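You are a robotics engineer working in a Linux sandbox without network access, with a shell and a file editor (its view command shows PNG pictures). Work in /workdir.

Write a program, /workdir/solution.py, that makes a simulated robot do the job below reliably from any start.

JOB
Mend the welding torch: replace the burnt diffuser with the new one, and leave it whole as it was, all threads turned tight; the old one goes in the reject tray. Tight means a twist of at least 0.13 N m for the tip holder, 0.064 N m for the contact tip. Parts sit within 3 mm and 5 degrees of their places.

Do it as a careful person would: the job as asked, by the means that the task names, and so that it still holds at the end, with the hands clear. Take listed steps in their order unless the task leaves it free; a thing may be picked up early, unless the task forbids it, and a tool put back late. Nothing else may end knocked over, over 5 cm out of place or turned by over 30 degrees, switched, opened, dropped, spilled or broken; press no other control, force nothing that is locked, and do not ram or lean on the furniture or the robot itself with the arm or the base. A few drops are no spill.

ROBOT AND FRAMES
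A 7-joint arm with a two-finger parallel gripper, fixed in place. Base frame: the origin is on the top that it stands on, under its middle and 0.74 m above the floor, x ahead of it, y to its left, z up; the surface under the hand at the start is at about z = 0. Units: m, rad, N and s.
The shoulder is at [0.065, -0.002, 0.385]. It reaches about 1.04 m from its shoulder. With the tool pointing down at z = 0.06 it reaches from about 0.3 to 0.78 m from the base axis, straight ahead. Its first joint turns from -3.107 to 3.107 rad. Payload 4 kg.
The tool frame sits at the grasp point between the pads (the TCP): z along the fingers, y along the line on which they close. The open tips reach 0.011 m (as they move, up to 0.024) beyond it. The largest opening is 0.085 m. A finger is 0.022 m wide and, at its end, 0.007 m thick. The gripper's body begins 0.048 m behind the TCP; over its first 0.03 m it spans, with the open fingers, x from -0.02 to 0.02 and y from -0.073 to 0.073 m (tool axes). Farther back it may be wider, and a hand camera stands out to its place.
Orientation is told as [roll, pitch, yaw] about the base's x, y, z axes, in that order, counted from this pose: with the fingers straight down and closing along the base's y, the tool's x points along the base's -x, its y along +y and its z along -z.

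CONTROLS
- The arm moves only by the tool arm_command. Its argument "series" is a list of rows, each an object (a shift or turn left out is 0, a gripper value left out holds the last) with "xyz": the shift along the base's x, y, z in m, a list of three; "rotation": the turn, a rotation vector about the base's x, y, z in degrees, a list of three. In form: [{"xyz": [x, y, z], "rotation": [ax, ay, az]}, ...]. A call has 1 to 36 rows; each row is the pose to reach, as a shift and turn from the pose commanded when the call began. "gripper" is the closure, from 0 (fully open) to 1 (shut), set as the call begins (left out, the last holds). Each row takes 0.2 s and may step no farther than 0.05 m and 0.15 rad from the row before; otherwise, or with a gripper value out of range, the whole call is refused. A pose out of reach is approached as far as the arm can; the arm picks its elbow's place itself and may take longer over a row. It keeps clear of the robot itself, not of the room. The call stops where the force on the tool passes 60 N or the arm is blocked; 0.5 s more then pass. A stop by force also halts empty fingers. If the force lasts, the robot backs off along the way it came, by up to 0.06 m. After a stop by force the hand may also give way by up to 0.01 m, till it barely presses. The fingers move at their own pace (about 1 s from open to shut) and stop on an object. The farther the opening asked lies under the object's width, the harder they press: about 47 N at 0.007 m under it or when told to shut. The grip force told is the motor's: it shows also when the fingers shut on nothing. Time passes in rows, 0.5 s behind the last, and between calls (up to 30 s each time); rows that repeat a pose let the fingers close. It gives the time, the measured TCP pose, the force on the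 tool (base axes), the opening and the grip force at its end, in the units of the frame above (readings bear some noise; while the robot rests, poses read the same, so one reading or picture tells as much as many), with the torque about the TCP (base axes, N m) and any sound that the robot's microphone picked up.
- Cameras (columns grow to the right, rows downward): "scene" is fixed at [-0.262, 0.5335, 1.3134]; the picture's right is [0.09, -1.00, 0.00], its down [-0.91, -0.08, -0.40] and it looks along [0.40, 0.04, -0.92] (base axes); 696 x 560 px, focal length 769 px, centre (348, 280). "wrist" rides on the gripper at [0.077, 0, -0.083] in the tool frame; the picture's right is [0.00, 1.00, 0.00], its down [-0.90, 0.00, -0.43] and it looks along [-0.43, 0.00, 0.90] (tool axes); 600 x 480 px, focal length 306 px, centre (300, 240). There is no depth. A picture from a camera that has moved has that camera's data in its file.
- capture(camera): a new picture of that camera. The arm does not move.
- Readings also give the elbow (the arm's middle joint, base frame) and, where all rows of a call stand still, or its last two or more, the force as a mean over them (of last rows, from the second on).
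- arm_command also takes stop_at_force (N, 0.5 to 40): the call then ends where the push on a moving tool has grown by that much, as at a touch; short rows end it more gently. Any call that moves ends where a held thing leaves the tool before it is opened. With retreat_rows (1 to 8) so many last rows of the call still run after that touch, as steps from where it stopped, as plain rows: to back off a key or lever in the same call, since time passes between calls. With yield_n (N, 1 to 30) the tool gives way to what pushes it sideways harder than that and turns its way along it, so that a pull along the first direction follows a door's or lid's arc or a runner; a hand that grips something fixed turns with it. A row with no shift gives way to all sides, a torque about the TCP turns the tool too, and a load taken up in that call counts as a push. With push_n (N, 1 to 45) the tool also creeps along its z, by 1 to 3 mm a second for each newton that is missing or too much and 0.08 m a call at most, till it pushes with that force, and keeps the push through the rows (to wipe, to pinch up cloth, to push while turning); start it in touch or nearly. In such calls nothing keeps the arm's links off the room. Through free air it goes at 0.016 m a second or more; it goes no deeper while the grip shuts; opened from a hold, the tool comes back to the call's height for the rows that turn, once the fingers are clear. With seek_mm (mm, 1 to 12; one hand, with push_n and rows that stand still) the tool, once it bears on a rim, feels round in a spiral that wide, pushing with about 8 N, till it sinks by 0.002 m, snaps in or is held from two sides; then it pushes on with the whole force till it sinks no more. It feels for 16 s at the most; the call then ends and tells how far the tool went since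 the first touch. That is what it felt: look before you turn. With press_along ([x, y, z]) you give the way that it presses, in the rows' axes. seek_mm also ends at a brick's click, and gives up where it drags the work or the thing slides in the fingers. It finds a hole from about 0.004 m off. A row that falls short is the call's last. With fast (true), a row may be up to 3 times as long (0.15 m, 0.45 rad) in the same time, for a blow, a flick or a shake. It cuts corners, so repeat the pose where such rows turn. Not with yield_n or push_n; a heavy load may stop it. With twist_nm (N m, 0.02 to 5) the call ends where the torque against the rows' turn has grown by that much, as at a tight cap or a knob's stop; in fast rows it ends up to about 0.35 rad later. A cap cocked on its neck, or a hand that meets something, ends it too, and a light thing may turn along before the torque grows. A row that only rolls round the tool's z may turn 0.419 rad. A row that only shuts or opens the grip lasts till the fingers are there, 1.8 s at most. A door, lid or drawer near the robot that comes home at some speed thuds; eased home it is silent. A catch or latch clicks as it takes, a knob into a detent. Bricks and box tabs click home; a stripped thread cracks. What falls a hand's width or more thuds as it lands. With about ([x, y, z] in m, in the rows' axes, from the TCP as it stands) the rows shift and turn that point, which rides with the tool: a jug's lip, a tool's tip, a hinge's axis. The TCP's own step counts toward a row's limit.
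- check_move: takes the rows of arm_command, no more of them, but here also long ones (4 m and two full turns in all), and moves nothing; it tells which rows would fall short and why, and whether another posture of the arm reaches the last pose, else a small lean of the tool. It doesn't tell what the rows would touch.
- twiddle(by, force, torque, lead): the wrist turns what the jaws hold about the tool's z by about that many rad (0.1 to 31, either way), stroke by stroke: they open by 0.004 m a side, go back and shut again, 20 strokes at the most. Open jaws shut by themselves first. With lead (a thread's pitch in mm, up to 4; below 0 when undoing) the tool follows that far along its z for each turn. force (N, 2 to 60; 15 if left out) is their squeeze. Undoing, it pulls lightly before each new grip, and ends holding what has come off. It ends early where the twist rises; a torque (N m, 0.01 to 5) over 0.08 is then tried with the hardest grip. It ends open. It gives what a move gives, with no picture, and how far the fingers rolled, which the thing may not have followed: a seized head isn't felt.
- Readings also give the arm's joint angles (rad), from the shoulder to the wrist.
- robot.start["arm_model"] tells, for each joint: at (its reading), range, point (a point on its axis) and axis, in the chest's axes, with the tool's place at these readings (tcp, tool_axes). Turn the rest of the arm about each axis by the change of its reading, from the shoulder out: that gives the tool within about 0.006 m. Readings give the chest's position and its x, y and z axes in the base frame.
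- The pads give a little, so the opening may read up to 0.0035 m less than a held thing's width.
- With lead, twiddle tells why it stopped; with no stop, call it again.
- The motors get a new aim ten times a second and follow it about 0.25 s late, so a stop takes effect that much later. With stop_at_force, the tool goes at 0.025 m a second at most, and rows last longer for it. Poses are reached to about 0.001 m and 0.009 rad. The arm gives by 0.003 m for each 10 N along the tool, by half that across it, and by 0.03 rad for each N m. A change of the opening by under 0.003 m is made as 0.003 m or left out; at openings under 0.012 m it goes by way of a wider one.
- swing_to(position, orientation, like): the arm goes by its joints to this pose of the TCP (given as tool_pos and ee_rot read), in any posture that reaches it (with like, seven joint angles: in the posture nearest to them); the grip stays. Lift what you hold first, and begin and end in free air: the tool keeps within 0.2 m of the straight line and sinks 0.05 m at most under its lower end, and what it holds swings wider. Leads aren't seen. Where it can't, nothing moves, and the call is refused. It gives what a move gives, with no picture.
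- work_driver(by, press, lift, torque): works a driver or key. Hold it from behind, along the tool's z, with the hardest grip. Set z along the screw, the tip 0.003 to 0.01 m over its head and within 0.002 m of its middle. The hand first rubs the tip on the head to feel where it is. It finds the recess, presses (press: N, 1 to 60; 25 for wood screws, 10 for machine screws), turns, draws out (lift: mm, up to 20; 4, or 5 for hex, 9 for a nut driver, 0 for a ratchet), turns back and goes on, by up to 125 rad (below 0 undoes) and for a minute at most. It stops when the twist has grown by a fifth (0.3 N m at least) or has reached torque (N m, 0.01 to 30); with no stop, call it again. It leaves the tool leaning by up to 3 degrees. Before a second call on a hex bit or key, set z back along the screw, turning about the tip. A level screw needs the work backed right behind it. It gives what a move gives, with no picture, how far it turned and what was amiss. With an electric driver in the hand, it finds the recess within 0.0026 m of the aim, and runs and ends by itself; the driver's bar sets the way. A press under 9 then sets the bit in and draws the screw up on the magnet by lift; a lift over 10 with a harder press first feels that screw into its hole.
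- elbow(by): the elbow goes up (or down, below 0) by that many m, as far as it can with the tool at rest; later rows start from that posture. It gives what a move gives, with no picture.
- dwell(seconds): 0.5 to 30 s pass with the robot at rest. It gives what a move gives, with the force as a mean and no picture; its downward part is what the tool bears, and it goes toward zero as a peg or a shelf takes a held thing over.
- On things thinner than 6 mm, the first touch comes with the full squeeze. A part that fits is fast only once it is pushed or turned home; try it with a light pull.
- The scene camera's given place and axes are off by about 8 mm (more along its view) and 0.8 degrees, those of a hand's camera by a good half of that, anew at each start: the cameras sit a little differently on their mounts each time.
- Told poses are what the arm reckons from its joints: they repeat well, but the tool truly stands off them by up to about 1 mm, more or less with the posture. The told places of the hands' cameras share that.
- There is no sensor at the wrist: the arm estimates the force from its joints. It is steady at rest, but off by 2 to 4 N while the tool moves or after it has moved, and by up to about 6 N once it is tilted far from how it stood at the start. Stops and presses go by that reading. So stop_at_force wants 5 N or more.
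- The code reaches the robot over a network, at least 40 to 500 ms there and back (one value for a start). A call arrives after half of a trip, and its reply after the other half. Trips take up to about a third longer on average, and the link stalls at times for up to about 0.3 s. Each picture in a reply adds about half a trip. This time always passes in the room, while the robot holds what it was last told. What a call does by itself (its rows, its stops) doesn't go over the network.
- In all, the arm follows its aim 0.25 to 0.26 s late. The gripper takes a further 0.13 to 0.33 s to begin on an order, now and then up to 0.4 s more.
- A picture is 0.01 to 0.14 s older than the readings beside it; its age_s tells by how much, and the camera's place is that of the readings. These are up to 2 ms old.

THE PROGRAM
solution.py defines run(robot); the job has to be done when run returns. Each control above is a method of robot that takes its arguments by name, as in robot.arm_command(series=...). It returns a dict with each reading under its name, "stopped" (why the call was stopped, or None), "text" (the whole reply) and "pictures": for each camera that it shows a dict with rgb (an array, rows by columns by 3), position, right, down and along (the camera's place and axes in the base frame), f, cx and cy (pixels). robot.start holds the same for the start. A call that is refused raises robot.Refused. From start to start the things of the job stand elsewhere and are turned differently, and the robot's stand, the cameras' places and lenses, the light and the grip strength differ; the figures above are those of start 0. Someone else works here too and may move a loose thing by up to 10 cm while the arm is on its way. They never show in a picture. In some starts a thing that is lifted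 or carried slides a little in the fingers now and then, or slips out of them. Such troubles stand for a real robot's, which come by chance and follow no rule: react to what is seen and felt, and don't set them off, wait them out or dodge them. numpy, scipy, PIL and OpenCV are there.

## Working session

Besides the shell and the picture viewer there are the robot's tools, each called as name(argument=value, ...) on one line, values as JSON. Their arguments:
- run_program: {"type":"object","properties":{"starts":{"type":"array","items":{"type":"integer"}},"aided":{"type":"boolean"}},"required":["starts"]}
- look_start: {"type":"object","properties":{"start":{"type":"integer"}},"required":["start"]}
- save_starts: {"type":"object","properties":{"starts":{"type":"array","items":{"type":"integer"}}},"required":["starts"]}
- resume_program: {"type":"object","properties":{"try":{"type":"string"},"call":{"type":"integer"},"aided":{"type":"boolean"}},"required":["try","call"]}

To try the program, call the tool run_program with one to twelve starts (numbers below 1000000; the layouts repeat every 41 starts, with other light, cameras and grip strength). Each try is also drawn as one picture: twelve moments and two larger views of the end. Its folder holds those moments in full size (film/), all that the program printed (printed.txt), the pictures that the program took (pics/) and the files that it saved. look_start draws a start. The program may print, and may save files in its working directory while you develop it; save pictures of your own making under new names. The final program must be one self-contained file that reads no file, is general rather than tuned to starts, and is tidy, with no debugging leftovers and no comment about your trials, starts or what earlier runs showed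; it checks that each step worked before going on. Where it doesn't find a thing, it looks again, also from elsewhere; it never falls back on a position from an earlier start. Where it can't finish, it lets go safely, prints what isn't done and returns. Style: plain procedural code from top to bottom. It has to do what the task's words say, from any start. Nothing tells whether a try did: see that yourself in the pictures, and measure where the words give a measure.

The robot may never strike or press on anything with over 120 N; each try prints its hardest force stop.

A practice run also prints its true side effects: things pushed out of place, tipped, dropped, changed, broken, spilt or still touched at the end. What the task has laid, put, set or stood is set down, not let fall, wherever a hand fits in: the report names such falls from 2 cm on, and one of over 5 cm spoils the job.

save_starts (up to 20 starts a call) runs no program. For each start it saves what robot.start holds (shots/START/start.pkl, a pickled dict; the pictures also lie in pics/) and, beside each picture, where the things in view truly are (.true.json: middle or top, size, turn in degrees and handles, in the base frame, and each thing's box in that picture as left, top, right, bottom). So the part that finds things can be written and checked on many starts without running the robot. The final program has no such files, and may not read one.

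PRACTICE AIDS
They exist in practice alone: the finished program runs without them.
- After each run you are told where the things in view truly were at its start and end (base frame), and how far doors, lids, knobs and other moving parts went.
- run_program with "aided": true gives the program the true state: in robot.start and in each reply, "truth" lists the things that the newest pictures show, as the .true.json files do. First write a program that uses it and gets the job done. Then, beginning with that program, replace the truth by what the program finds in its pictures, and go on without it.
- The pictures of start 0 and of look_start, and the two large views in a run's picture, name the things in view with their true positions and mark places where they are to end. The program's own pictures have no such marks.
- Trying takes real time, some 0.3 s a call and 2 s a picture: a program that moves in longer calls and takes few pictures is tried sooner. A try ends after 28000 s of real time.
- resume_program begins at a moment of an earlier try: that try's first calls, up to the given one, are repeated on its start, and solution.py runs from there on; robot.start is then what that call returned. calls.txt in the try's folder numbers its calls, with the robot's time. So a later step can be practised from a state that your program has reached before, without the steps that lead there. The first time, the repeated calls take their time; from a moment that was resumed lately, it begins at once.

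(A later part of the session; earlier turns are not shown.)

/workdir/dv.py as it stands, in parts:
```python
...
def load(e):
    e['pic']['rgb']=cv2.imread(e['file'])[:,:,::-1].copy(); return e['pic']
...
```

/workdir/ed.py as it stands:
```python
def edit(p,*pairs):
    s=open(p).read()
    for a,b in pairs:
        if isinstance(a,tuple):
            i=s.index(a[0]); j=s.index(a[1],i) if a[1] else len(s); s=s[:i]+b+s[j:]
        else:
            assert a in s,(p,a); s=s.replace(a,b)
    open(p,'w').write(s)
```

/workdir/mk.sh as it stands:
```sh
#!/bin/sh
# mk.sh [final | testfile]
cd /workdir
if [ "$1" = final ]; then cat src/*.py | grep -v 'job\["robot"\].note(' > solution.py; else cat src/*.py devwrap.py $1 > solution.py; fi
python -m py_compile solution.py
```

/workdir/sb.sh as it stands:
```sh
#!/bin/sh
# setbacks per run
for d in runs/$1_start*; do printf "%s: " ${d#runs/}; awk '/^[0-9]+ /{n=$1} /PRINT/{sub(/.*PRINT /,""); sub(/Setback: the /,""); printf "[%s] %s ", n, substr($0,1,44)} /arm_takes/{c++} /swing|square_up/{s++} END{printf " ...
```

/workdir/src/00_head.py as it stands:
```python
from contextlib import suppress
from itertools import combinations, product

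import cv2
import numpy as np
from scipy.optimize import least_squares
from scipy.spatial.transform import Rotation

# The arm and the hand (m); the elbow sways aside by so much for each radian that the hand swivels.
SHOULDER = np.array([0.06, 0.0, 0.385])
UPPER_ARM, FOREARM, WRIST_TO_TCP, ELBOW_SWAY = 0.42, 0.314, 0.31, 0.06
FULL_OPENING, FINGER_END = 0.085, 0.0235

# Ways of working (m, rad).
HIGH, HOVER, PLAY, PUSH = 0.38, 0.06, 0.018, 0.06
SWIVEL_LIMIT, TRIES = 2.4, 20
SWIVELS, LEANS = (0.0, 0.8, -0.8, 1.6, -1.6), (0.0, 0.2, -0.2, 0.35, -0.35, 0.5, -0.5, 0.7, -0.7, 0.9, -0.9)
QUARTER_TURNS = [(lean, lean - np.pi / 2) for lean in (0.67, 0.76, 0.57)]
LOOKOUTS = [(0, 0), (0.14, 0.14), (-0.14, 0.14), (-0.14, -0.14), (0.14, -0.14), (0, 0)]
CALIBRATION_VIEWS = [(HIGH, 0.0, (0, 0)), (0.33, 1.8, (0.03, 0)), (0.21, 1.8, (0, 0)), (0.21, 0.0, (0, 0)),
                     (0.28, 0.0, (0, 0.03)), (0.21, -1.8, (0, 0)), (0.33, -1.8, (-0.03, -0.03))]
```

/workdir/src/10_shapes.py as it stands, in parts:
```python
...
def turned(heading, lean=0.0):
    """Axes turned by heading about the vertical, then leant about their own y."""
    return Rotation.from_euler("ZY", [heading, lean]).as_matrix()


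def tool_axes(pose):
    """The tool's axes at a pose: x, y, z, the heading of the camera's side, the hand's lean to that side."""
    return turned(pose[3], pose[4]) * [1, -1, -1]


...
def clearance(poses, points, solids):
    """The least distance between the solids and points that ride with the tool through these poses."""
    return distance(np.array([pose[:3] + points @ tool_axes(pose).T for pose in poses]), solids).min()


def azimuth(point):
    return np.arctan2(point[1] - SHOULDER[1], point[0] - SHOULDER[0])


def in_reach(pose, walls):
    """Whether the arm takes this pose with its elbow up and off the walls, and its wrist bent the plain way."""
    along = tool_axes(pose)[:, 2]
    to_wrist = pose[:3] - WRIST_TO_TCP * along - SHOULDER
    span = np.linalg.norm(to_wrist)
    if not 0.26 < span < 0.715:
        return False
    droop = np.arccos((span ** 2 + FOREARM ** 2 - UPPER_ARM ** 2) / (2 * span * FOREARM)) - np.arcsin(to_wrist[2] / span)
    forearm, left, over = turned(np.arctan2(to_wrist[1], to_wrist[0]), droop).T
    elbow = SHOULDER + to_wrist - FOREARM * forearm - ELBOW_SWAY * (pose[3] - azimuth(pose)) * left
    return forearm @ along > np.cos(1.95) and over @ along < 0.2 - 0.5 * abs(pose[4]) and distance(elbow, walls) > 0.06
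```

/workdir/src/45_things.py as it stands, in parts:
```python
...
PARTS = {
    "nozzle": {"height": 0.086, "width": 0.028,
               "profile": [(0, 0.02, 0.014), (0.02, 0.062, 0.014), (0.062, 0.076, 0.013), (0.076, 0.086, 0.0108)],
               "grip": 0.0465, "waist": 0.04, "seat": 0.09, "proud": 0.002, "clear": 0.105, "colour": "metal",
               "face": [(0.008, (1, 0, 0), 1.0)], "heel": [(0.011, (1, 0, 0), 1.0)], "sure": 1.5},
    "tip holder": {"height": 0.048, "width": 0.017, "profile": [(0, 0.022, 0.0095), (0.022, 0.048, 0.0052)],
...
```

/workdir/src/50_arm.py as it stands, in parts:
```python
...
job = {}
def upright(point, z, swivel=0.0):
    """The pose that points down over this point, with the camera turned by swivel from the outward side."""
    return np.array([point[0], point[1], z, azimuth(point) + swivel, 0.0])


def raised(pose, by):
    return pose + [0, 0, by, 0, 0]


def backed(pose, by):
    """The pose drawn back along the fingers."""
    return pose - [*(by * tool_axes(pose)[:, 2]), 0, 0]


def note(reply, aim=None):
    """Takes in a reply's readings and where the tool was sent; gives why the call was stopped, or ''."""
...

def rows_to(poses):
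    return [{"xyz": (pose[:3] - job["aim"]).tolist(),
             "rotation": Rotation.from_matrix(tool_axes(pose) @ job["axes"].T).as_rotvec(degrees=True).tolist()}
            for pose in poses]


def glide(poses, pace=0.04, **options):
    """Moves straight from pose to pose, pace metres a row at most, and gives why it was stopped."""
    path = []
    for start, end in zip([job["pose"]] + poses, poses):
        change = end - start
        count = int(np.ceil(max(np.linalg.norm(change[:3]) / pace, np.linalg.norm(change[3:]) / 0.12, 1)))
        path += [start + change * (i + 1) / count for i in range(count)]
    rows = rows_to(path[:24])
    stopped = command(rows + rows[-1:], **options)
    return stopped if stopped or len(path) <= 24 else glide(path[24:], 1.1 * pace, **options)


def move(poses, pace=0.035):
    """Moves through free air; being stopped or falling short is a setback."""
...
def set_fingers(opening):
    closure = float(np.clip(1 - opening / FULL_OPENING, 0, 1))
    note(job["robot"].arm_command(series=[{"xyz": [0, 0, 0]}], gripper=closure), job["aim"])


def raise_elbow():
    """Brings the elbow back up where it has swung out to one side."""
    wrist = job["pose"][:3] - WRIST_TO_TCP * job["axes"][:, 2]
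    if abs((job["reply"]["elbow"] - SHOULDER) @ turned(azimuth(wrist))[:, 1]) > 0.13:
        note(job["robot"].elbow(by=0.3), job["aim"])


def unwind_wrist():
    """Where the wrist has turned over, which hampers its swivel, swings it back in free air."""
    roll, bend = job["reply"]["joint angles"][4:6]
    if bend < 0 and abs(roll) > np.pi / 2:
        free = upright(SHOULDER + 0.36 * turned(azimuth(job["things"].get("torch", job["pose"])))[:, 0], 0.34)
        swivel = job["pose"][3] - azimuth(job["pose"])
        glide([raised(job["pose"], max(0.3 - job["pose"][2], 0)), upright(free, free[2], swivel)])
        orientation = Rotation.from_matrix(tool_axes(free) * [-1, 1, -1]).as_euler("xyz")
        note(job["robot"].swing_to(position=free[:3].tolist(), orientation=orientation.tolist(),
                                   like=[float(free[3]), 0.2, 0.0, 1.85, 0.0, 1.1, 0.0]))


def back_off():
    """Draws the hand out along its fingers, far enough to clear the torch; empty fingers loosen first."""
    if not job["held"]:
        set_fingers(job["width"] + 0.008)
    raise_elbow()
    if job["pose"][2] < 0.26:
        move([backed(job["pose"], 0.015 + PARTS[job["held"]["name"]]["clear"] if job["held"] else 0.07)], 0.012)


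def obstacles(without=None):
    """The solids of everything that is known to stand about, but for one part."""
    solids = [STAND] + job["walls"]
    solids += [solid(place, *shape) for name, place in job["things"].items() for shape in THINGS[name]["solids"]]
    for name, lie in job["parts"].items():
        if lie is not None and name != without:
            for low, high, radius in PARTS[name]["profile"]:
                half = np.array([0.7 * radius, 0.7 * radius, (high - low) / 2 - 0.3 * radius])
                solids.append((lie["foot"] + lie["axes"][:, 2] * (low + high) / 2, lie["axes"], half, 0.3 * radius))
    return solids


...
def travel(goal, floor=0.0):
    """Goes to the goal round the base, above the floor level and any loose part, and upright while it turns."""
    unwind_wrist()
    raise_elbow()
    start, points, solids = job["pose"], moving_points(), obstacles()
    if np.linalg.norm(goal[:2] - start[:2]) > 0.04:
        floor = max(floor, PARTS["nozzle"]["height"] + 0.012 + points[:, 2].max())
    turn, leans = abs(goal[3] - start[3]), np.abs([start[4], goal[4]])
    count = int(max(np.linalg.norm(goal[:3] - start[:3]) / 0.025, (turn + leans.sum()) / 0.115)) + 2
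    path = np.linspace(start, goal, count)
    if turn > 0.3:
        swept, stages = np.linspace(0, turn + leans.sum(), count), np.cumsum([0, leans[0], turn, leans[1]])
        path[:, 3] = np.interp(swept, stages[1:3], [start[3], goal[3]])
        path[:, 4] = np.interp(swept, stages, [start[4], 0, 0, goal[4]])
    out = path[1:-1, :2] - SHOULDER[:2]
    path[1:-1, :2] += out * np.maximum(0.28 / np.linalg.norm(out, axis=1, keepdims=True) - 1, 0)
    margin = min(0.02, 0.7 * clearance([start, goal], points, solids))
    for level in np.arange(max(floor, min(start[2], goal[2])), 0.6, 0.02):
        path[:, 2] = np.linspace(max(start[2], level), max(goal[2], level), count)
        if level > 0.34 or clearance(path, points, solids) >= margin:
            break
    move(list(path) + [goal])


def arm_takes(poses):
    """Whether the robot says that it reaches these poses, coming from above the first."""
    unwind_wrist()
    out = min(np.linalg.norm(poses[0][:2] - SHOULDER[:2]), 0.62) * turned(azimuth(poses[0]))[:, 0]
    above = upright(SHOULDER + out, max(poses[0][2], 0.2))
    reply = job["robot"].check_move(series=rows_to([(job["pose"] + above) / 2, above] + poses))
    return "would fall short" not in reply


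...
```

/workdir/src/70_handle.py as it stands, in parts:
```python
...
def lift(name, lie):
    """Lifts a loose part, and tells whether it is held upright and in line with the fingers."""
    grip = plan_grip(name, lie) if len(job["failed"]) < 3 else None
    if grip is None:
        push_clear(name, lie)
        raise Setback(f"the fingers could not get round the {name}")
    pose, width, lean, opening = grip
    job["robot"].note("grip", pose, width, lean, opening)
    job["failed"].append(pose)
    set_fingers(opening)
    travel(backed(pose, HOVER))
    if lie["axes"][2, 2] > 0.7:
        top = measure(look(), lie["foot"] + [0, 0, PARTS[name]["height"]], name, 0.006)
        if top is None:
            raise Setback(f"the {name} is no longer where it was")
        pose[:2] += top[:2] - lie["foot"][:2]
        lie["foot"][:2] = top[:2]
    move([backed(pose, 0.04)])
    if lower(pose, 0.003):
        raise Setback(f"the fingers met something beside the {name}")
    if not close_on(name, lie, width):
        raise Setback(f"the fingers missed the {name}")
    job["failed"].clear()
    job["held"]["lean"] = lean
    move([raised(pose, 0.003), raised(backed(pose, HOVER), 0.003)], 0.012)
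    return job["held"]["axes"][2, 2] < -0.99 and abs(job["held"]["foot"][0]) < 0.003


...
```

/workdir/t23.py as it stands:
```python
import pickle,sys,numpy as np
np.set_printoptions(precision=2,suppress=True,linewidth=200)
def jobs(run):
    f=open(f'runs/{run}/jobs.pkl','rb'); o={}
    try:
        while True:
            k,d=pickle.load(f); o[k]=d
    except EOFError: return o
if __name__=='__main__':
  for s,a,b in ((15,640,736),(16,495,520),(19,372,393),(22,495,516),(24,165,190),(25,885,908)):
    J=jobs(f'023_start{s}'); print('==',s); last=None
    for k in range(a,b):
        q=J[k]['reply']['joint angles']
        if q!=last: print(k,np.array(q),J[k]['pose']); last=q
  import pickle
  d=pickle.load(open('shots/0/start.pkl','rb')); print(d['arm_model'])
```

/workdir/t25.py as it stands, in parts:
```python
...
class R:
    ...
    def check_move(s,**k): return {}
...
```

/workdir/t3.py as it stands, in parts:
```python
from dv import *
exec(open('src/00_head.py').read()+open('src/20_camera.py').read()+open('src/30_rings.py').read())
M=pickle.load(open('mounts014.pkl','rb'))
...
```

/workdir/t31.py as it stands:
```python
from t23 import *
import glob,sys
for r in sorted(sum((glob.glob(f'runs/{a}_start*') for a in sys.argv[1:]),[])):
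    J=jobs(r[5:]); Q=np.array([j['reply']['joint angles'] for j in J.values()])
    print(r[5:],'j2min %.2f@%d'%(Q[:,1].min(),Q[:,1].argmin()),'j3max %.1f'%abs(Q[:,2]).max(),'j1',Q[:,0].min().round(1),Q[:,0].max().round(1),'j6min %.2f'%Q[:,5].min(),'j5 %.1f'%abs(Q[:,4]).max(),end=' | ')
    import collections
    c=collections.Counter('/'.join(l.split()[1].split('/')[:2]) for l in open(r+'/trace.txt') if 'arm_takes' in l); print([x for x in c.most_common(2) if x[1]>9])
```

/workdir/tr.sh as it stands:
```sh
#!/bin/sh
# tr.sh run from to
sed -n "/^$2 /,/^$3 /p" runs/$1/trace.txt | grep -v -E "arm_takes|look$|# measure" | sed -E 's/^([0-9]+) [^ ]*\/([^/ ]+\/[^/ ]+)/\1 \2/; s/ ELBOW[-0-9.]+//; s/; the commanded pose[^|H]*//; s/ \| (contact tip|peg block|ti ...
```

```bash
cd /workdir && python - <<'E'
from ed import edit
edit('src/00_head.py',
 ("UPPER_ARM, FOREARM, WRIST_TO_TCP, ELBOW_SWAY = 0.42, 0.314, 0.31, 0.06","UPPER_ARM, FOREARM, WRIST_TO_TCP, LONGEST_SPAN, ELBOW_SWAY = 0.42, 0.314, 0.31, 0.715, 0.06"))
edit('src/10_shapes.py',
 ("def in_reach(pose, walls):", '''def wrist_from_shoulder(pose):
    return pose[:3] - WRIST_TO_TCP * tool_axes(pose)[:, 2] - SHOULDER


def drawn_in(pose):
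    """The pose, moved toward the base where it would overstretch the arm."""
    x, y, z = wrist_from_shoulder(pose)
    excess = max(1 - np.sqrt(LONGEST_SPAN ** 2 - z ** 2) / np.hypot(x, y), 0)
    return pose - [excess * x, excess * y, 0, 0, 0]


def in_reach(pose, walls):'''),
 ('''    along = tool_axes(pose)[:, 2]
    to_wrist = pose[:3] - WRIST_TO_TCP * along - SHOULDER
''','''    along, to_wrist = tool_axes(pose)[:, 2], wrist_from_shoulder(pose)
'''),
 ("0.26 < span < 0.715","0.26 < span < LONGEST_SPAN"))
edit('src/50_arm.py',
 (("def rows_to(poses):","def glide("),'''def rows_to(poses):
    """Arm rows to these poses; a turn of over half a round is told in full."""
    rows = []
    for pose in poses:
        turn = Rotation.from_matrix(tool_axes(pose) @ job["axes"].T).as_rotvec()
        if abs(pose[3] - job["pose"][3] - turn[2]) > np.pi:
            turn *= 1 - 2 * np.pi / max(np.linalg.norm(turn), 1e-9)
        rows.append({"xyz": (pose[:3] - job["aim"]).tolist(), "rotation": np.degrees(turn).tolist()})
    return rows


'''),
 (("def raise_elbow():","def obstacles("),'''def raise_elbow():
    """Brings the elbow back up where it has swung out to one side."""
    left = turned(azimuth(SHOULDER + wrist_from_shoulder(job["pose"])))[:, 1]
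    if abs((job["reply"]["elbow"] - SHOULDER) @ left) > 0.13:
        note(job["robot"].elbow(by=0.3), job["aim"])


def unwind_arm():
    """Where the shoulder faces away or the wrist has turned over, which hampers the arm, swings it round in free air."""
    joints = job["reply"]["joint angles"]
    if np.cos(joints[0] - azimuth(job["pose"])) < 0 or (joints[5] < 0 and abs(joints[4]) > np.pi / 2):
        out = 0.38 * turned(azimuth(job["things"].get("torch", job["pose"])))[:, 0]
        free, swivel = upright(SHOULDER + out, max(job["pose"][2], 0.34)), job["pose"][3] - azimuth(job["pose"])
        glide([drawn_in(raised(job["pose"], max(0.3 - job["pose"][2], 0))), upright(free, free[2], swivel)])
        orientation = Rotation.from_matrix(tool_axes(free) * [-1, 1, -1]).as_euler("xyz")
        note(job["robot"].swing_to(position=free[:3].tolist(), orientation=orientation.tolist(),
                                   like=[float(free[3]), 0.2, 0.0, 1.85, 0.0, 1.1, 0.0]))


def back_off():
    """Draws the hand out along its fingers, far enough to clear the torch; empty fingers loosen first."""
    if not job["held"]:
        set_fingers(job["width"] + 0.008)
    raise_elbow()
    if job["pose"][2] < 0.26:
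        way = 0.015 + PARTS[job["held"]["name"]]["clear"] if job["held"] else 0.07
        glide([drawn_in(backed(job["pose"], way))], 0.012)


'''),
 ("    unwind_wrist()\n    raise_elbow()","    unwind_arm()\n    raise_elbow()"),
 ('''        if level > 0.34 or clearance(path, points, solids) >= margin:
            break
    move(list(path) + [goal])''','''        poses = [drawn_in(pose) for pose in path]
        if level > 0.34 or clearance(poses, points, solids) >= margin:
            break
    move(poses + [goal])'''),
 ("    unwind_wrist()\n    out =","    unwind_arm()\n    out ="),
 ('''    reply = job["robot"].check_move(series=rows_to([(job["pose"] + above) / 2, above] + poses))
    return "would fall short" not in reply''','''    return "would fall short" not in job["robot"].check_move(series=rows_to([above] + poses))'''))
E
grep -n "0.29 \*" src/*.py; python - <<'E'
import numpy as np,pickle
# heading at start vs joint 7
for s in (33,36,34,28,2,4):
    d=pickle.load(open(f'/workdir/shots/{s}/start.pkl','rb')); p=d['tool_pos']; az=np.arctan2(p[1],p[0]-0.06); q=d['joint angles']
    rough=az+q[6]; print(s,az,q[6],rough,rough+((np.pi-rough+np.pi)%(2*np.pi)-np.pi))
E
```

```text
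src/60_find.py:12:            travel(upright(SHOULDER + 0.29 * turned(azimuth(job["pose"]))[:, 0], HIGH + 0.05, swivel), HIGH)
33 0.004882773695447826 2.363 2.367882773695448 3.141592653589793
36 -0.11604074924490416 -2.224 -2.3400407492449045 -3.141592653589793
34 0.06350986601740319 2.442 2.5055098660174036 3.141592653589793
28 0.2970762636797451 2.457 2.754076263679745 3.141592653589793
2 -0.492485765871925 -2.428 -2.9204857658719248 -3.1415926535897927
4 -0.20459108890098288 -2.836 -3.0405910889009826 -3.141592653589794
```

```bash
cd /workdir && sed -i 's/SHOULDER + 0.29 \* turned/SHOULDER + 0.33 * turned/' src/60_find.py && ./mk.sh
```

```text
(no output)
```

run_program(starts=[0,33,36,34,29,28,2,10], aided=true)

```text
start 0: the program ran to its end; ended at 869 s after 234 calls; force stops 0; side effects: none; picture: runs/037_start0/film.png
truly, at the start (base frame, m): new diffuser middle [0.245, 0.546, 0.019], turned 117.0 degrees; contact tip middle [0.28, 0.52, 0.161], turned -90.0 degrees; torch nozzle middle [0.28, 0.52, 0.133], turned -90.0 degrees; scrap top [0.27, 0.77, 0.004], turned -90.0 degrees
truly, at the end (base frame, m): contact tip middle [0.28, 0.52, 0.16], turned -122.0 degrees; torch nozzle middle [0.28, 0.52, 0.133], turned -91.0 degrees; burnt diffuser middle [0.264, 0.752, 0.013], turned -85.0 degrees; scrap top [0.27, 0.771, 0.004], turned -90.0 degrees; torch leaflet middle [0.507, 0.41, 0.133], turned -97.0 degrees; peg block middle [0.22, 0.35, 0.01], turned -90.0 degrees; tip block middle [0.32, 0.31, 0.007], turned -90.0 degrees; reject tray middle [0.27, 0.771, 0.015], turned -90.0 degrees
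[234] The torch is mended, and the burnt diffuser is in the reject tray.

start 33: the program ran to its end; ended at 806 s after 217 calls; force stops 0; side effects: none; picture: runs/037_start33/film.png
truly, at the start (base frame, m): new diffuser middle [0.281, 0.373, 0.009], turned -21.0 degrees; contact tip middle [0.42, 0.12, 0.161], turned -180.0 degrees; torch nozzle middle [0.42, 0.12, 0.133], turned 180.0 degrees; scrap top [0.67, 0.13, 0.004], turned 180.0 degrees; torch leaflet middle [0.445, -0.122, 0.133], turned -165.0 degrees
truly, at the end (base frame, m): contact tip middle [0.42, 0.12, 0.16], turned -171.0 degrees; torch nozzle middle [0.42, 0.12, 0.133], turned -177.0 degrees; burnt diffuser middle [0.65, 0.127, 0.013], turned 175.0 degrees; scrap top [0.671, 0.13, 0.004], turned -180.0 degrees; torch leaflet middle [0.445, -0.122, 0.133], turned -165.0 degrees; peg block middle [0.25, 0.18, 0.01], turned 180.0 degrees; tip block middle [0.21, 0.08, 0.007], turned 180.0 degrees; reject tray middle [0.671, 0.13, 0.015], turned -180.0 degrees
[217] The torch is mended, and the burnt diffuser is in the reject tray.

start 36: the program ran to its end; ended at 819 s after 208 calls; force stops 0; side effects: none; picture: runs/037_start36/film.png
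truly, at the start (base frame, m): new diffuser middle [0.319, 0.361, 0.009], turned -88.0 degrees; contact tip middle [0.52, 0.22, 0.161], turned -180.0 degrees; torch nozzle middle [0.52, 0.22, 0.133], turned 180.0 degrees; scrap top [0.77, 0.23, 0.004], turned 180.0 degrees; torch leaflet middle [0.64, -0.054, 0.133], turned 168.0 degrees
truly, at the end (base frame, m): contact tip middle [0.52, 0.22, 0.16], turned 98.0 degrees; torch nozzle middle [0.52, 0.22, 0.133], turned -180.0 degrees; burnt diffuser middle [0.751, 0.224, 0.013], turned 174.0 degrees; scrap top [0.771, 0.23, 0.004], turned -180.0 degrees; peg block middle [0.35, 0.28, 0.01], turned 180.0 degrees; tip block middle [0.31, 0.18, 0.007], turned 180.0 degrees; torch leaflet middle [0.64, -0.054, 0.133], turned 168.0 degrees; reject tray middle [0.771, 0.23, 0.015], turned -180.0 degrees
[208] The torch is mended, and the burnt diffuser is in the reject tray.

start 34: the program ran to its end; ended at 891 s after 233 calls; force stops 0; side effects: none; picture: runs/037_start34/film.png
truly, at the start (base frame, m): new diffuser middle [0.452, -0.237, 0.019], turned -79.0 degrees; contact tip middle [0.417, -0.247, 0.161], turned 135.0 degrees; torch nozzle middle [0.417, -0.247, 0.133], turned 135.0 degrees; scrap top [0.601, -0.417, 0.004], turned 135.0 degrees
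truly, at the end (base frame, m): contact tip middle [0.417, -0.247, 0.16], turned 97.0 degrees; torch nozzle middle [0.417, -0.247, 0.133], turned 132.0 degrees; burnt diffuser middle [0.585, -0.405, 0.013], turned 132.0 degrees; scrap top [0.602, -0.418, 0.004], turned 135.0 degrees; peg block middle [0.339, -0.085, 0.01], turned 135.0 degrees; torch leaflet middle [0.19, -0.421, 0.133], turned 133.0 degrees; tip block middle [0.24, -0.127, 0.007], turned 135.0 degrees; reject tray middle [0.602, -0.418, 0.015], turned 135.0 degrees
[233] The torch is mended, and the burnt diffuser is in the reject tray.

start 29: the program ran to its end; ended at 824 s after 207 calls; force stops 0; side effects: none; picture: runs/037_start29/film.png
truly, at the start (base frame, m): new diffuser middle [0.48, 0.318, 0.009], turned -143.0 degrees; tip holder middle [0.42, 0.22, 0.14], turned -180.0 degrees; contact tip middle [0.42, 0.22, 0.161], turned -180.0 degrees; torch nozzle middle [0.42, 0.22, 0.133], turned 180.0 degrees; scrap top [0.67, 0.23, 0.004], turned 180.0 degrees; torch leaflet middle [0.504, -0.062, 0.133], turned -168.0 degrees; reject tray middle [0.67, 0.23, 0.015], turned 180.0 degrees
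truly, at the end (base frame, m): contact tip middle [0.42, 0.22, 0.16], turned 163.0 degrees; torch nozzle middle [0.42, 0.22, 0.133], turned 179.0 degrees; burnt diffuser middle [0.652, 0.223, 0.013], turned 169.0 degrees; scrap top [0.671, 0.23, 0.004], turned 180.0 degrees; peg block middle [0.25, 0.28, 0.01], turned 180.0 degrees; torch leaflet middle [0.504, -0.062, 0.133], turned -168.0 degrees; tip block middle [0.21, 0.18, 0.007], turned 180.0 degrees; reject tray middle [0.671, 0.23, 0.015], turned 180.0 degrees
[207] The torch is mended, and the burnt diffuser is in the reject tray.

start 28: the program ran to its end; ended at 876 s after 243 calls; force stops 0; side effects: none; picture: runs/037_start28/film.png
truly, at the start (base frame, m): new diffuser middle [0.554, 0.132, 0.009], turned -53.0 degrees; contact tip middle [0.47, 0.22, 0.161], turned -180.0 degrees; torch nozzle middle [0.47, 0.22, 0.133], turned 180.0 degrees; scrap top [0.72, 0.23, 0.004], turned 180.0 degrees; torch leaflet middle [0.551, -0.043, 0.133], turned -176.0 degrees
truly, at the end (base frame, m): contact tip middle [0.47, 0.22, 0.16], turned -142.0 degrees; torch nozzle middle [0.47, 0.22, 0.133], turned -180.0 degrees; burnt diffuser middle [0.702, 0.223, 0.013], turned 171.0 degrees; scrap top [0.721, 0.23, 0.004], turned -180.0 degrees; peg block middle [0.3, 0.28, 0.01], turned 180.0 degrees; torch leaflet middle [0.551, -0.043, 0.133], turned -176.0 degrees; tip block middle [0.26, 0.18, 0.007], turned 180.0 degrees; reject tray middle [0.721, 0.23, 0.015], turned -180.0 degrees
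[243] The torch is mended, and the burnt diffuser is in the reject tray.

start 2: the program ran to its end; ended at 761 s after 208 calls; force stops 0; side effects: none; picture: runs/037_start2/film.png
truly, at the start (base frame, m): new diffuser middle [0.474, 0.162, 0.009], turned -159.0 degrees; contact tip middle [0.52, 0.07, 0.161], turned -180.0 degrees; torch nozzle middle [0.52, 0.07, 0.133], turned 180.0 degrees; scrap top [0.77, 0.08, 0.004], turned 180.0 degrees; torch leaflet middle [0.609, -0.139, 0.133], turned 166.0 degrees
truly, at the end (base frame, m): contact tip middle [0.52, 0.07, 0.16], turned 141.0 degrees; torch nozzle middle [0.52, 0.07, 0.133], turned 176.0 degrees; burnt diffuser middle [0.749, 0.078, 0.013], turned 177.0 degrees; scrap top [0.772, 0.08, 0.004], turned 180.0 degrees; torch leaflet middle [0.609, -0.139, 0.133], turned 166.0 degrees; peg block middle [0.35, 0.13, 0.01], turned 180.0 degrees; tip block middle [0.31, 0.03, 0.007], turned 180.0 degrees; reject tray middle [0.772, 0.08, 0.015], turned 180.0 degrees
[208] The torch is mended, and the burnt diffuser is in the reject tray.

start 10: the program ran to its end; ended at 843 s after 209 calls; force stops 0; side effects: none; picture: runs/037_start10/film.png
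truly, at the start (base frame, m): new diffuser middle [0.343, 0.269, 0.009], turned -78.0 degrees; contact tip middle [0.28, 0.42, 0.161], turned -90.0 degrees; torch nozzle middle [0.28, 0.42, 0.133], turned -90.0 degrees; scrap top [0.27, 0.67, 0.004], turned -90.0 degrees
truly, at the end (base frame, m): contact tip middle [0.28, 0.42, 0.16], turned -62.0 degrees; torch nozzle middle [0.28, 0.42, 0.133], turned -90.0 degrees; burnt diffuser middle [0.265, 0.651, 0.013], turned -79.0 degrees; scrap top [0.27, 0.671, 0.004], turned -90.0 degrees; peg block middle [0.22, 0.25, 0.01], turned -90.0 degrees; torch leaflet middle [0.543, 0.343, 0.133], turned -85.0 degrees; tip block middle [0.32, 0.21, 0.007], turned -90.0 degrees; reject tray middle [0.27, 0.671, 0.015], turned -90.0 degrees
[209] The torch is mended, and the burnt diffuser is in the reject tray.
```

```bash
cd /workdir; ./sb.sh 037 600; python t31.py 037; grep -h "swing\|unwind" runs/037_start3[36]/trace.txt | cut -c1-200; cat x3.py
```

```text
037_start0: [234] The torch is mended, and the burnt diffuser   {checks 26 squares 0}
037_start10: [209] The torch is mended, and the burnt diffuser   {checks 21 squares 0}
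037_start2: [208] The torch is mended, and the burnt diffuser   {checks 21 squares 0}
037_start28: [107] fingers missed the new diffuser. [243] The torch is mended, and the burnt diffuser   {checks 31 squares 0}
037_start29: [207] The torch is mended, and the burnt diffuser   {checks 21 squares 0}
037_start33: [32] nozzle slipped out of the fingers. [217] The torch is mended, and the burnt diffuser   {checks 21 squares 0}
037_start34: [233] The torch is mended, and the burnt diffuser   {checks 26 squares 0}
037_start36: [208] The torch is mended, and the burnt diffuser   {checks 21 squares 0}
037_start0 j2min 0.10@0 j3max 1.0 j1 0.6 1.7 j6min 0.35 j5 0.9 | []
037_start10 j2min 0.14@0 j3max 1.1 j1 0.3 1.7 j6min 0.16 j5 1.0 | []
037_start2 j2min 0.38@15 j3max 1.0 j1 -0.4 0.7 j6min 0.35 j5 1.0 | []
037_start28 j2min 0.35@15 j3max 1.1 j1 -0.2 1.0 j6min 0.52 j5 0.9 | [('fit_diffuser/slip_over', 14)]
037_start29 j2min 0.27@15 j3max 1.1 j1 -0.1 1.2 j6min 0.37 j5 1.0 | []
037_start33 j2min -0.78@0 j3max 1.4 j1 -0.4 2.5 j6min 0.28 j5 1.0 | []
037_start34 j2min 0.24@3 j3max 1.6 j1 -1.2 0.0 j6min 0.25 j5 0.9 | []
037_start36 j2min -0.72@2 j3max 1.3 j1 -2.3 1.3 j6min 0.15 j5 0.9 | []
2 survey/calibrate/travel/unwind_arm t2 p[0.4222,0.1128,0.4302] r[0.0,0.0,0.3] w0.0852 g0 F[-1.0,-1.0,-0.0] ELBOW-0.22
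3 survey/calibrate/travel/unwind_arm t10 p[0.4228,0.1129,0.4304] r[0.0,0.0,-2.84] w0.0852 g0 F[0.0,0.0,0.0]
2 survey/calibrate/travel/unwind_arm t3 p[0.4041,0.1612,0.444] r[0.0,0.0,0.56] w0.085 g0 F[-0.0,0.0,-1.0] ELBOW0.23 | tip block [0.31,0.18,0.007] y180 t0
3 survey/calibrate/travel/unwind_arm t11 p[0.4038,0.1606,0.4433] r[-0.0,0.0,-2.71] w0.085 g0 F[-1.0,-0.0,-0.0]

def TEST(robot):
    job.clear()
    job.update({"robot": robot, "mount": np.zeros(6), "held": None, "things": {}, "parts": {}, "last seen": {}, "walls": [], "failed": [], "fallen": set(), "knocks": 0})
    note(robot.start)
    for step,name,_ in STEPS[:3]: persist(step,name)
    rng=np.random.default_rng(int(abs(robot.start['pictures']['scene']['position'][0])*1e6))
    T=job['things']['torch']; names=list(PARTS); out=[]
    def fetch(name):
        if name=='burnt diffuser':
            if not get_off_torch(name): lift(name,find(name))
        elif not get_off_torch(name): pick_up(name)
    order=[n for k in range(2) for n in rng.permutation(names)]
    for name in map(str,order):
        if name not in names: continue
        n0=robot.n
        try:
            persist(fetch,name)
            a=rng.uniform(0,6.28); d=rng.uniform(0.03,0.12)
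            if name=='burnt diffuser': a=T[2]+rng.normal(0,0.25); d=rng.uniform(0.03,0.24)
            p=upright(T[:2]+d*np.array([np.cos(a),np.sin(a)]),seat_pose(name)[2]+PARTS[name]['clear'])
            while clearance([p],moving_points(),obstacles())<0.01: p[2]+=0.02
            try: travel(p)
            except Setback: pass
            job['fallen'].add(name); job['held']=None; job['last seen'][name]=job['pose'][:3]; set_fingers(job['width']+0.01); robot.note('DROP',name); n0=robot.n
            persist(fetch,name)
            out.append(f'{name[:4]}:{n0}+{robot.n-n0}')
            def put(name):
                if not job['held']: fetch(name)
                if name=='burnt diffuser': discard()
                else: park()
            persist(put,name)
        except Unfinished as e:
            out.append(f'{name[:4]}:{n0} FAIL {e}'); names.remove(name); stand_down()
    print(*out)
```

```bash
cd /workdir && ./tr.sh 037_start33 28 48; echo; ./tr.sh 037_start28 96 124
```

```text
28 grip_on_torch/travel t56 p[0.4199,0.1205,0.2302] r[-0.01,0,-2.82] w0.0465 g0 F[1,1,-0]
29 get_off_torch/grip_on_torch t57 p[0.4194,0.1208,0.2103] r[0,-0,-2.82] w0.0465 g0 F[0,1,-1]
30 grip_on_torch/lower t60 p[0.4193,0.1204,0.1602] r[0,0,-2.82] w0.0465 g0 F[1,-0,0]
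31 close_on/set_fingers t62 p[0.4195,0.1201,0.1605] r[0,0,-2.82] w0.0273 g41 F[0,-2,0]
32 put_aside/get_off_torch t64 p[0.4193,0.1204,0.2028] r[-0,0,-2.82] w0.0225 g8 F[-0,-2,-2] heard: pop STOP stopped in row 6: the held thing left the toolHAND[1,1,59]t1
   # PRINT Setback: the nozzle slipped out of the fingers.
33 back_off/set_fingers t65 p[0.4195,0.1204,0.2028] r[-0,0,-2.82] w0.03 g0 F[0,-1,-1] | torch nozzle [0.42,0.12,0.134] y-179 t0
34 back_off t67 p[0.4195,0.1204,0.2729] r[-0,0,-2.82] w0.03 g0 F[0,-0,-1]
35 grip_on_torch/set_fingers t68 p[0.4194,0.1203,0.2728] r[-0,0,-2.82] w0.0459 g0 F[0,-0,-1]
36 grip_on_torch/travel t70 p[0.4191,0.1206,0.2295] r[0.01,-0,-2.82] w0.0459 g0 F[1,0,1]
37 get_off_torch/grip_on_torch t71 p[0.4196,0.121,0.2102] r[0,0,-2.82] w0.0459 g0 F[1,-0,0]
38 grip_on_torch/lower t74 p[0.4198,0.1208,0.1596] r[-0,0,-2.82] w0.0459 g0 F[0,1,1]
39 close_on/set_fingers t77 p[0.42,0.1205,0.1599] r[-0,0,-2.82] w0.0273 g40 F[0,0,1] | torch nozzle [0.42,0.121,0.134] y-178 t0
40 put_aside/get_off_torch t81 p[0.4196,0.1208,0.265] r[-0,0,-2.82] w0.0273 g41 F[-1,1,-2] HAND[0,0,26]t0
42 set_down/travel t84 p[0.3592,0.2407,0.13] r[0.01,0,-2.46] w0.0273 g41 F[1,0,-2] HAND[-1,0,26]t1
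43 park/set_down t86 p[0.3595,0.2405,0.09] r[-0,0,-2.46] w0.0273 g41 F[0,1,0] HAND[1,0,26]t1
44 set_down/lower t90 p[0.3598,0.2407,0.0687] r[-0,0,-2.46] w0.0273 g40 F[-0,1,2] STOP stopped in row 14: the force on the tool changed by as much as was askedHAND[0,0,26]t0
45 set_down/lower t91 p[0.3597,0.2405,0.0686] r[-0,0,-2.46] w0.0273 g41 F[-1,1,2] STOP stopped in row 4: the force on the tool changed by as much as was askedHAND[1,0,26]t0
46 let_go/set_fingers t92 p[0.3597,0.2405,0.0686] r[-0,0,-2.46] w0.0456 g0 F[-0,1,1] | torch nozzle [0.36,0.24,0.043] y-157 t0
47 park/set_down t94 p[0.3598,0.241,0.1305] r[-0,0,-2.46] w0.0456 g0 F[1,1,-0]
48 grip_on_torch/set_fingers t96 p[0.3597,0.2411,0.1298] r[0,0,-2.46] w0.0357 g0 F[0,1,-0]

96 look_round/travel t413 p[0.5533,0.1321,0.1246] r[0,-0,-2.88] w0.0377 g0 F[-1,-1,2]
99 look_round/travel t418 p[0.5531,0.1312,0.1248] r[-0,0,-1.48] w0.0377 g0 F[-1,1,1]
   # standing? new diffuser face [0.5533 0.1316 0.0177] 0.0 3
   # grip [0.5533 0.1316 0.028  0.2607 0.    ] 0.02 0.0 0.038
102 lift/set_fingers t420 p[0.5531,0.1314,0.125] r[-0,0,-1.48] w0.0377 g0 F[-1,1,1]
103 lift/travel t424 p[0.5535,0.1315,0.0876] r[0,-0.01,-2.88] w0.0377 g0 F[0,-2,0]
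105 pick_up/lift t426 p[0.5529,0.1316,0.0682] r[-0,0,-2.88] w0.0377 g0 F[1,0,1] | new diffuser [0.61,0.127,0.009] y-53 t0
106 lift/lower t430 p[0.5535,0.1318,0.0281] r[0.01,0,-2.88] w0.0377 g0 F[-0,1,2] | new diffuser [0.622,0.126,0.009] y-53 t0
107 close_on/set_fingers t432 p[0.5535,0.1318,0.0283] r[0.01,0,-2.88] w0.0129 g0 F[-0,1,2]
   # PRINT Setback: the fingers missed the new diffuser.
108 back_off/set_fingers t433 p[0.5535,0.1318,0.0282] r[0.01,0,-2.88] w0.0207 g0 F[-0,1,2]
109 back_off t436 p[0.5537,0.1319,0.0984] r[-0,0,-2.88] w0.0207 g0 F[0,1,1]
111 look_round/travel t440 p[0.5537,0.1317,0.1248] r[0,-0,2] w0.0207 g0 F[0,0,-1]
114 look_round/travel t445 p[0.5533,0.1319,0.1247] r[0,-0,-2.88] w0.0207 g0 F[-1,0,1]
117 look_round/travel t450 p[0.5531,0.1313,0.1255] r[-0,0,-1.48] w0.0207 g0 F[1,1,-1]
   # lying? new diffuser [0.5533 0.1316 0.    ] 0.0 0.0 [0, -0.21, 0, -0.21, 0, -0.21]
120 look_round/travel t454 p[0.5532,0.1317,0.2997] r[-0,0.01,-1.48] w0.0207 g0 F[0,1,0]
123 look_round/travel t458 p[0.553,0.1318,0.3001] r[0,-0,-2.88] w0.0207 g0 F[-1,0,-0]
```

```bash
cd /workdir && ./mk.sh x3.py
```

```text
(no output)
```

run_program(starts=[1,4,6,8,13,20,26,33], aided=true)

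```text
start 1: the program ran to its end; ended at 2231 s after 1192 calls; force stops 0; side effects: tn burnt was dropped, not set down; picture: runs/038_start1/film.png
truly, at the start (base frame, m): new diffuser middle [0.445, 0.254, 0.009], turned -137.0 degrees; contact tip middle [0.37, 0.17, 0.161], turned -180.0 degrees; torch nozzle middle [0.37, 0.17, 0.133], turned 180.0 degrees; scrap top [0.62, 0.18, 0.004], turned 180.0 degrees; torch leaflet middle [0.35, -0.096, 0.133], turned 165.0 degrees; peg block middle [0.2, 0.23, 0.01], turned 180.0 degrees; reject tray middle [0.62, 0.18, 0.015], turned 180.0 degrees; tip block middle [0.16, 0.13, 0.007], turned 180.0 degrees
truly, at the end (base frame, m): insulating ring middle [0.37, 0.17, 0.109], turned -180.0 degrees; new diffuser middle [0.45, 0.31, 0.009], turned -92.0 degrees; tip holder middle [0.185, 0.054, 0.009], turned -109.0 degrees; contact tip middle [0.205, 0.047, 0.009], turned -109.0 degrees; torch nozzle middle [0.311, 0.29, 0.043], turned -116.0 degrees; burnt diffuser middle [0.526, 0.128, 0.01], turned -88.0 degrees; scrap top [0.62, 0.18, 0.004], turned 180.0 degrees; peg block middle [0.2, 0.23, 0.01], turned 180.0 degrees; tip block middle [0.16, 0.13, 0.007], turned 180.0 degrees; reject tray middle [0.62, 0.18, 0.015], turned 180.0 degrees; torch leaflet middle [0.349, -0.097, 0.133], turned 166.0 degrees
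[1192] burn:74 FAIL the burnt diffuser was not found new :328+57 tip :411+65 nozz:502+88 new :616+59 tip :701 FAIL it kept going wrong nozz:1044+141

start 4: the program ran to its end; ended at 2063 s after 1122 calls; force stops 0; side effects: none; picture: runs/038_start4/film.png
truly, at the start (base frame, m): new diffuser middle [0.625, 0.104, 0.009], turned -105.0 degrees; contact tip middle [0.52, 0.22, 0.161], turned -180.0 degrees; torch nozzle middle [0.52, 0.22, 0.133], turned 180.0 degrees; scrap top [0.77, 0.23, 0.004], turned 180.0 degrees; torch leaflet middle [0.441, -0.058, 0.133], turned -169.0 degrees
truly, at the end (base frame, m): insulating ring middle [0.52, 0.22, 0.109], turned -180.0 degrees; new diffuser middle [0.22, 0.36, 0.009], turned -39.0 degrees; tip holder middle [0.441, 0.1, 0.011], turned -63.0 degrees; contact tip middle [0.441, 0.1, 0.032], turned -63.0 degrees; torch nozzle middle [0.561, 0.32, 0.043], turned 109.0 degrees; burnt diffuser middle [0.754, 0.232, 0.014], turned -72.0 degrees; scrap top [0.778, 0.239, 0.004], turned 180.0 degrees; torch leaflet middle [0.441, -0.058, 0.133], turned -169.0 degrees; tip block middle [0.31, 0.18, 0.007], turned 180.0 degrees; peg block middle [0.35, 0.28, 0.01], turned 180.0 degrees; reject tray middle [0.778, 0.239, 0.015], turned 180.0 degrees
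[1122] nozz:85+126 new :237+6 tip :269+221 burn:531+77 burn:645+101 new :827+141 nozz:995+52 tip :1073+42

start 6: the program ran to its end; ended at 1491 s after 743 calls; force stops 0; side effects: none; picture: runs/038_start6/film.png
truly, at the start (base frame, m): new diffuser middle [0.431, 0.334, 0.009], turned 176.0 degrees; contact tip middle [0.37, 0.12, 0.161], turned -180.0 degrees; torch nozzle middle [0.37, 0.12, 0.133], turned 180.0 degrees; scrap top [0.62, 0.13, 0.004], turned 180.0 degrees; peg block middle [0.2, 0.18, 0.01], turned 180.0 degrees
truly, at the end (base frame, m): insulating ring middle [0.37, 0.12, 0.109], turned -180.0 degrees; new diffuser middle [0.33, 0.259, 0.009], turned -31.0 degrees; tip holder middle [0.479, 0.228, 0.011], turned -61.0 degrees; contact tip middle [0.479, 0.228, 0.032], turned -61.0 degrees; torch nozzle middle [0.571, 0.3, 0.043], turned -21.0 degrees; burnt diffuser middle [0.597, 0.123, 0.013], turned -87.0 degrees; scrap top [0.618, 0.129, 0.004], turned -180.0 degrees; peg block middle [0.2, 0.18, 0.01], turned 180.0 degrees; tip block middle [0.16, 0.08, 0.007], turned 180.0 degrees; reject tray middle [0.618, 0.129, 0.015], turned -180.0 degrees; torch leaflet middle [0.498, -0.128, 0.133], turned -176.0 degrees
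[743] new :87+6 tip :119+68 nozz:213+33 burn:287+32 tip :358+68 nozz:452+86 burn:563+32 new :702+34

start 8: the program ran to its end; ended at 2239 s after 1093 calls; force stops 0; side effects: none; picture: runs/038_start8/film.png
truly, at the start (base frame, m): new diffuser middle [0.619, 0.288, 0.009], turned -97.0 degrees; contact tip middle [0.52, 0.12, 0.161], turned -180.0 degrees; torch nozzle middle [0.52, 0.12, 0.133], turned 180.0 degrees; scrap top [0.77, 0.13, 0.004], turned 180.0 degrees; peg block middle [0.35, 0.18, 0.01], turned 180.0 degrees; tip block middle [0.31, 0.08, 0.007], turned 180.0 degrees
truly, at the end (base frame, m): insulating ring middle [0.52, 0.12, 0.109], turned -180.0 degrees; new diffuser middle [0.46, 0.24, 0.009], turned -75.0 degrees; tip holder middle [0.495, 0.073, 0.01], turned 169.0 degrees; contact tip middle [0.492, 0.053, 0.012], turned 169.0 degrees; torch nozzle middle [0.582, 0.071, 0.014], turned -89.0 degrees; burnt diffuser middle [0.759, 0.122, 0.013], turned 175.0 degrees; scrap top [0.779, 0.125, 0.004], turned -180.0 degrees; peg block middle [0.35, 0.18, 0.01], turned 180.0 degrees; tip block middle [0.31, 0.08, 0.007], turned 180.0 degrees; reject tray middle [0.779, 0.125, 0.015], turned -180.0 degrees; torch leaflet middle [0.613, -0.082, 0.133], turned 169.0 degrees
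[1093] new :85+6 burn:132+32 nozz:202+57 tip :285 FAIL it kept going wrong nozz:551 FAIL it kept going wrong burn:892+32 new :1053+33

start 13: the program ran to its end; ended at 1447 s after 755 calls; force stops 0; side effects: none; picture: runs/038_start13/film.png
truly, at the start (base frame, m): new diffuser middle [0.477, 0.235, 0.009], turned 84.0 degrees; contact tip middle [0.52, 0.17, 0.161], turned -180.0 degrees; torch nozzle middle [0.52, 0.17, 0.133], turned 180.0 degrees; scrap top [0.77, 0.18, 0.004], turned 180.0 degrees; peg block middle [0.35, 0.23, 0.01], turned 180.0 degrees; tip block middle [0.31, 0.13, 0.007], turned 180.0 degrees
truly, at the end (base frame, m): new diffuser middle [0.419, 0.31, 0.009], turned -161.0 degrees; tip holder middle [0.56, 0.33, 0.011], turned 63.0 degrees; contact tip middle [0.56, 0.33, 0.032], turned 63.0 degrees; torch nozzle middle [0.4, 0.13, 0.043], turned -20.0 degrees; burnt diffuser middle [0.763, 0.177, 0.013], turned 45.0 degrees; scrap top [0.79, 0.184, 0.004], turned -178.0 degrees; peg block middle [0.35, 0.23, 0.01], turned -180.0 degrees; reject tray middle [0.79, 0.184, 0.015], turned -178.0 degrees; tip block middle [0.31, 0.13, 0.007], turned 180.0 degrees; torch leaflet middle [0.576, -0.038, 0.133], turned -170.0 degrees
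[755] burn:75+32 new :145+33 tip :204+119 nozz:349+59 burn:433+32 nozz:504+42 new :572+57 tip :655+93

start 20: the program ran to its end; ended at 1418 s after 739 calls; force stops 0; side effects: none; picture: runs/038_start20/film.png
truly, at the start (base frame, m): new diffuser middle [0.315, 0.394, 0.009], turned -136.0 degrees; contact tip middle [0.37, 0.27, 0.161], turned -180.0 degrees; torch nozzle middle [0.37, 0.27, 0.133], turned 180.0 degrees; scrap top [0.62, 0.28, 0.004], turned 180.0 degrees; torch leaflet middle [0.42, 0.056, 0.133], turned 176.0 degrees
truly, at the end (base frame, m): insulating ring middle [0.37, 0.27, 0.109], turned 180.0 degrees; new diffuser middle [0.309, 0.39, 0.009], turned -102.0 degrees; tip holder middle [0.369, 0.509, 0.011], turned -150.0 degrees; contact tip middle [0.369, 0.509, 0.032], turned -150.0 degrees; burnt diffuser middle [0.609, 0.274, 0.013], turned 47.0 degrees; scrap top [0.627, 0.283, 0.004], turned 180.0 degrees; reject tray middle [0.627, 0.283, 0.015], turned 180.0 degrees; torch leaflet middle [0.42, 0.056, 0.133], turned 176.0 degrees; peg block middle [0.2, 0.33, 0.01], turned 180.0 degrees
[739] tip :85+82 new :193+6 burn:238+32 nozz:307+107 tip :440+42 new :550+32 nozz:608+57 burn:690+31

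start 26: the program ran to its end; ended at 1562 s after 727 calls; force stops 0; side effects: none; picture: runs/038_start26/film.png
truly, at the start (base frame, m): new diffuser middle [0.428, 0.151, 0.009], turned 4.0 degrees; contact tip middle [0.52, 0.22, 0.161], turned -180.0 degrees; torch nozzle middle [0.52, 0.22, 0.133], turned 180.0 degrees; scrap top [0.77, 0.23, 0.004], turned 180.0 degrees; torch leaflet middle [0.603, -0.04, 0.133], turned 176.0 degrees; peg block middle [0.35, 0.28, 0.01], turned 180.0 degrees; tip block middle [0.31, 0.18, 0.007], turned 180.0 degrees; reject tray middle [0.77, 0.23, 0.015], turned 180.0 degrees
truly, at the end (base frame, m): insulating ring middle [0.52, 0.22, 0.109], turned -180.0 degrees; new diffuser middle [0.24, 0.319, 0.009], turned -14.0 degrees; tip holder middle [0.48, 0.4, 0.011], turned -166.0 degrees; contact tip middle [0.48, 0.4, 0.032], turned -166.0 degrees; torch nozzle middle [0.599, 0.12, 0.043], turned 156.0 degrees; burnt diffuser middle [0.753, 0.224, 0.013], turned 65.0 degrees; scrap top [0.773, 0.231, 0.004], turned -180.0 degrees; peg block middle [0.35, 0.28, 0.01], turned 180.0 degrees; tip block middle [0.31, 0.18, 0.007], turned 180.0 degrees
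[727] nozz:85+33 new :144+6 tip :176+88 burn:306+32 nozz:376+33 tip :435+84 burn:544+32 new :633+87

start 33: the program ran to its end; ended at 1562 s after 788 calls; force stops 0; side effects: tn nozzle on the floor; tn burnt was dropped, not set down; picture: runs/038_start33/film.png
truly, at the start (base frame, m): new diffuser middle [0.281, 0.373, 0.009], turned -21.0 degrees; contact tip middle [0.42, 0.12, 0.161], turned -180.0 degrees; torch nozzle middle [0.42, 0.12, 0.133], turned 180.0 degrees; scrap top [0.67, 0.13, 0.004], turned 180.0 degrees; torch leaflet middle [0.445, -0.122, 0.133], turned -165.0 degrees
truly, at the end (base frame, m): insulating ring middle [0.42, 0.12, 0.109], turned -180.0 degrees; new diffuser middle [0.42, 0.261, 0.009], turned -71.0 degrees; tip holder middle [0.56, 0.28, 0.011], turned -121.0 degrees; contact tip middle [0.56, 0.28, 0.032], turned -121.0 degrees; burnt diffuser middle [0.652, 0.126, 0.013], turned -84.0 degrees; scrap top [0.674, 0.13, 0.004], turned -180.0 degrees; peg block middle [0.25, 0.18, 0.01], turned 180.0 degrees; tip block middle [0.21, 0.08, 0.007], turned 180.0 degrees; reject tray middle [0.674, 0.13, 0.015], turned -180.0 degrees; torch leaflet middle [0.449, -0.175, 0.133], turned -155.0 degrees
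[788] burn:75+32 nozz:145 FAIL the nozzle was not found tip :284+88 new :398+112 tip :536+117 burn:678+32 new :748+33
```

```bash
cd /workdir; ./sb.sh 038 900 | sed 's/fingers could not get round the/NOGRIP/g; s/fingers met something beside the/MET/g; s/fingers missed the/MISS/g'
```

```text
038_start1: [748] NOGRIP tip holder. [766] NOGRIP tip holder. [784] NOGRIP tip holder. [802] NOGRIP tip holder. [820] NOGRIP tip holder. [838] NOGRIP tip holder. [856] NOGRIP tip holder. [874] NOGRIP tip holder. [892] NOGRIP tip holder. [909] NOGRIP tip holder. [921] NOGRIP tip holder. [933] NOGRIP tip holder. [944] NOGRIP tip holder. [955] NOGRIP tip holder. [966] NOGRIP tip holder. [977] NOGRIP tip holder. [988] NOGRIP tip holder. [999] NOGRIP tip holder. 
038_start13: [253] NOGRIP tip holder. [755] burn:75+32 new :145+33 tip :204+119 nozz:349  {checks 157 squares 0}
038_start20: [739] tip :85+82 new :193+6 burn:238+32 nozz:307+1  {checks 162 squares 0}
038_start26: [727] nozz:85+33 new :144+6 tip :176+88 burn:306+3  {checks 156 squares 0}
038_start33: [568] tip holder slipped out of the fingers. [788] burn:75+32 nozz:145 FAIL the nozzle was not   {checks 168 squares 0}
038_start4: [149] nozzle slipped out of the fingers. [301] NOGRIP tip holder. [318] MET tip holder. [335] MET tip holder. [352] NOGRIP tip holder. [401] tip holder slipped out of the fingers. [676] MET burnt diffu [693] MET burnt diffu [711] MET burnt diffu [728] NOGRIP burnt diffus [1122] nozz:85+126 new :237+6 tip :269+221 burn:531  {checks 263 squares 0}
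038_start6: [743] new :87+6 tip :119+68 nozz:213+33 burn:287+3  {checks 151 squares 0}
038_start8: [319] NOGRIP tip holder. [330] NOGRIP tip holder. [341] NOGRIP tip holder. [352] NOGRIP tip holder. [363] NOGRIP tip holder. [374] NOGRIP tip holder. [385] NOGRIP tip holder. [396] NOGRIP tip holder. [407] NOGRIP tip holder. [418] NOGRIP tip holder. [429] NOGRIP tip holder. [440] NOGRIP tip holder. [451] NOGRIP tip holder. [462] NOGRIP tip holder. [473] NOGRIP tip holder. [484] NOGRIP tip holder. [495] NOGRIP tip holder. [506] NOGRIP tip holder. 
```

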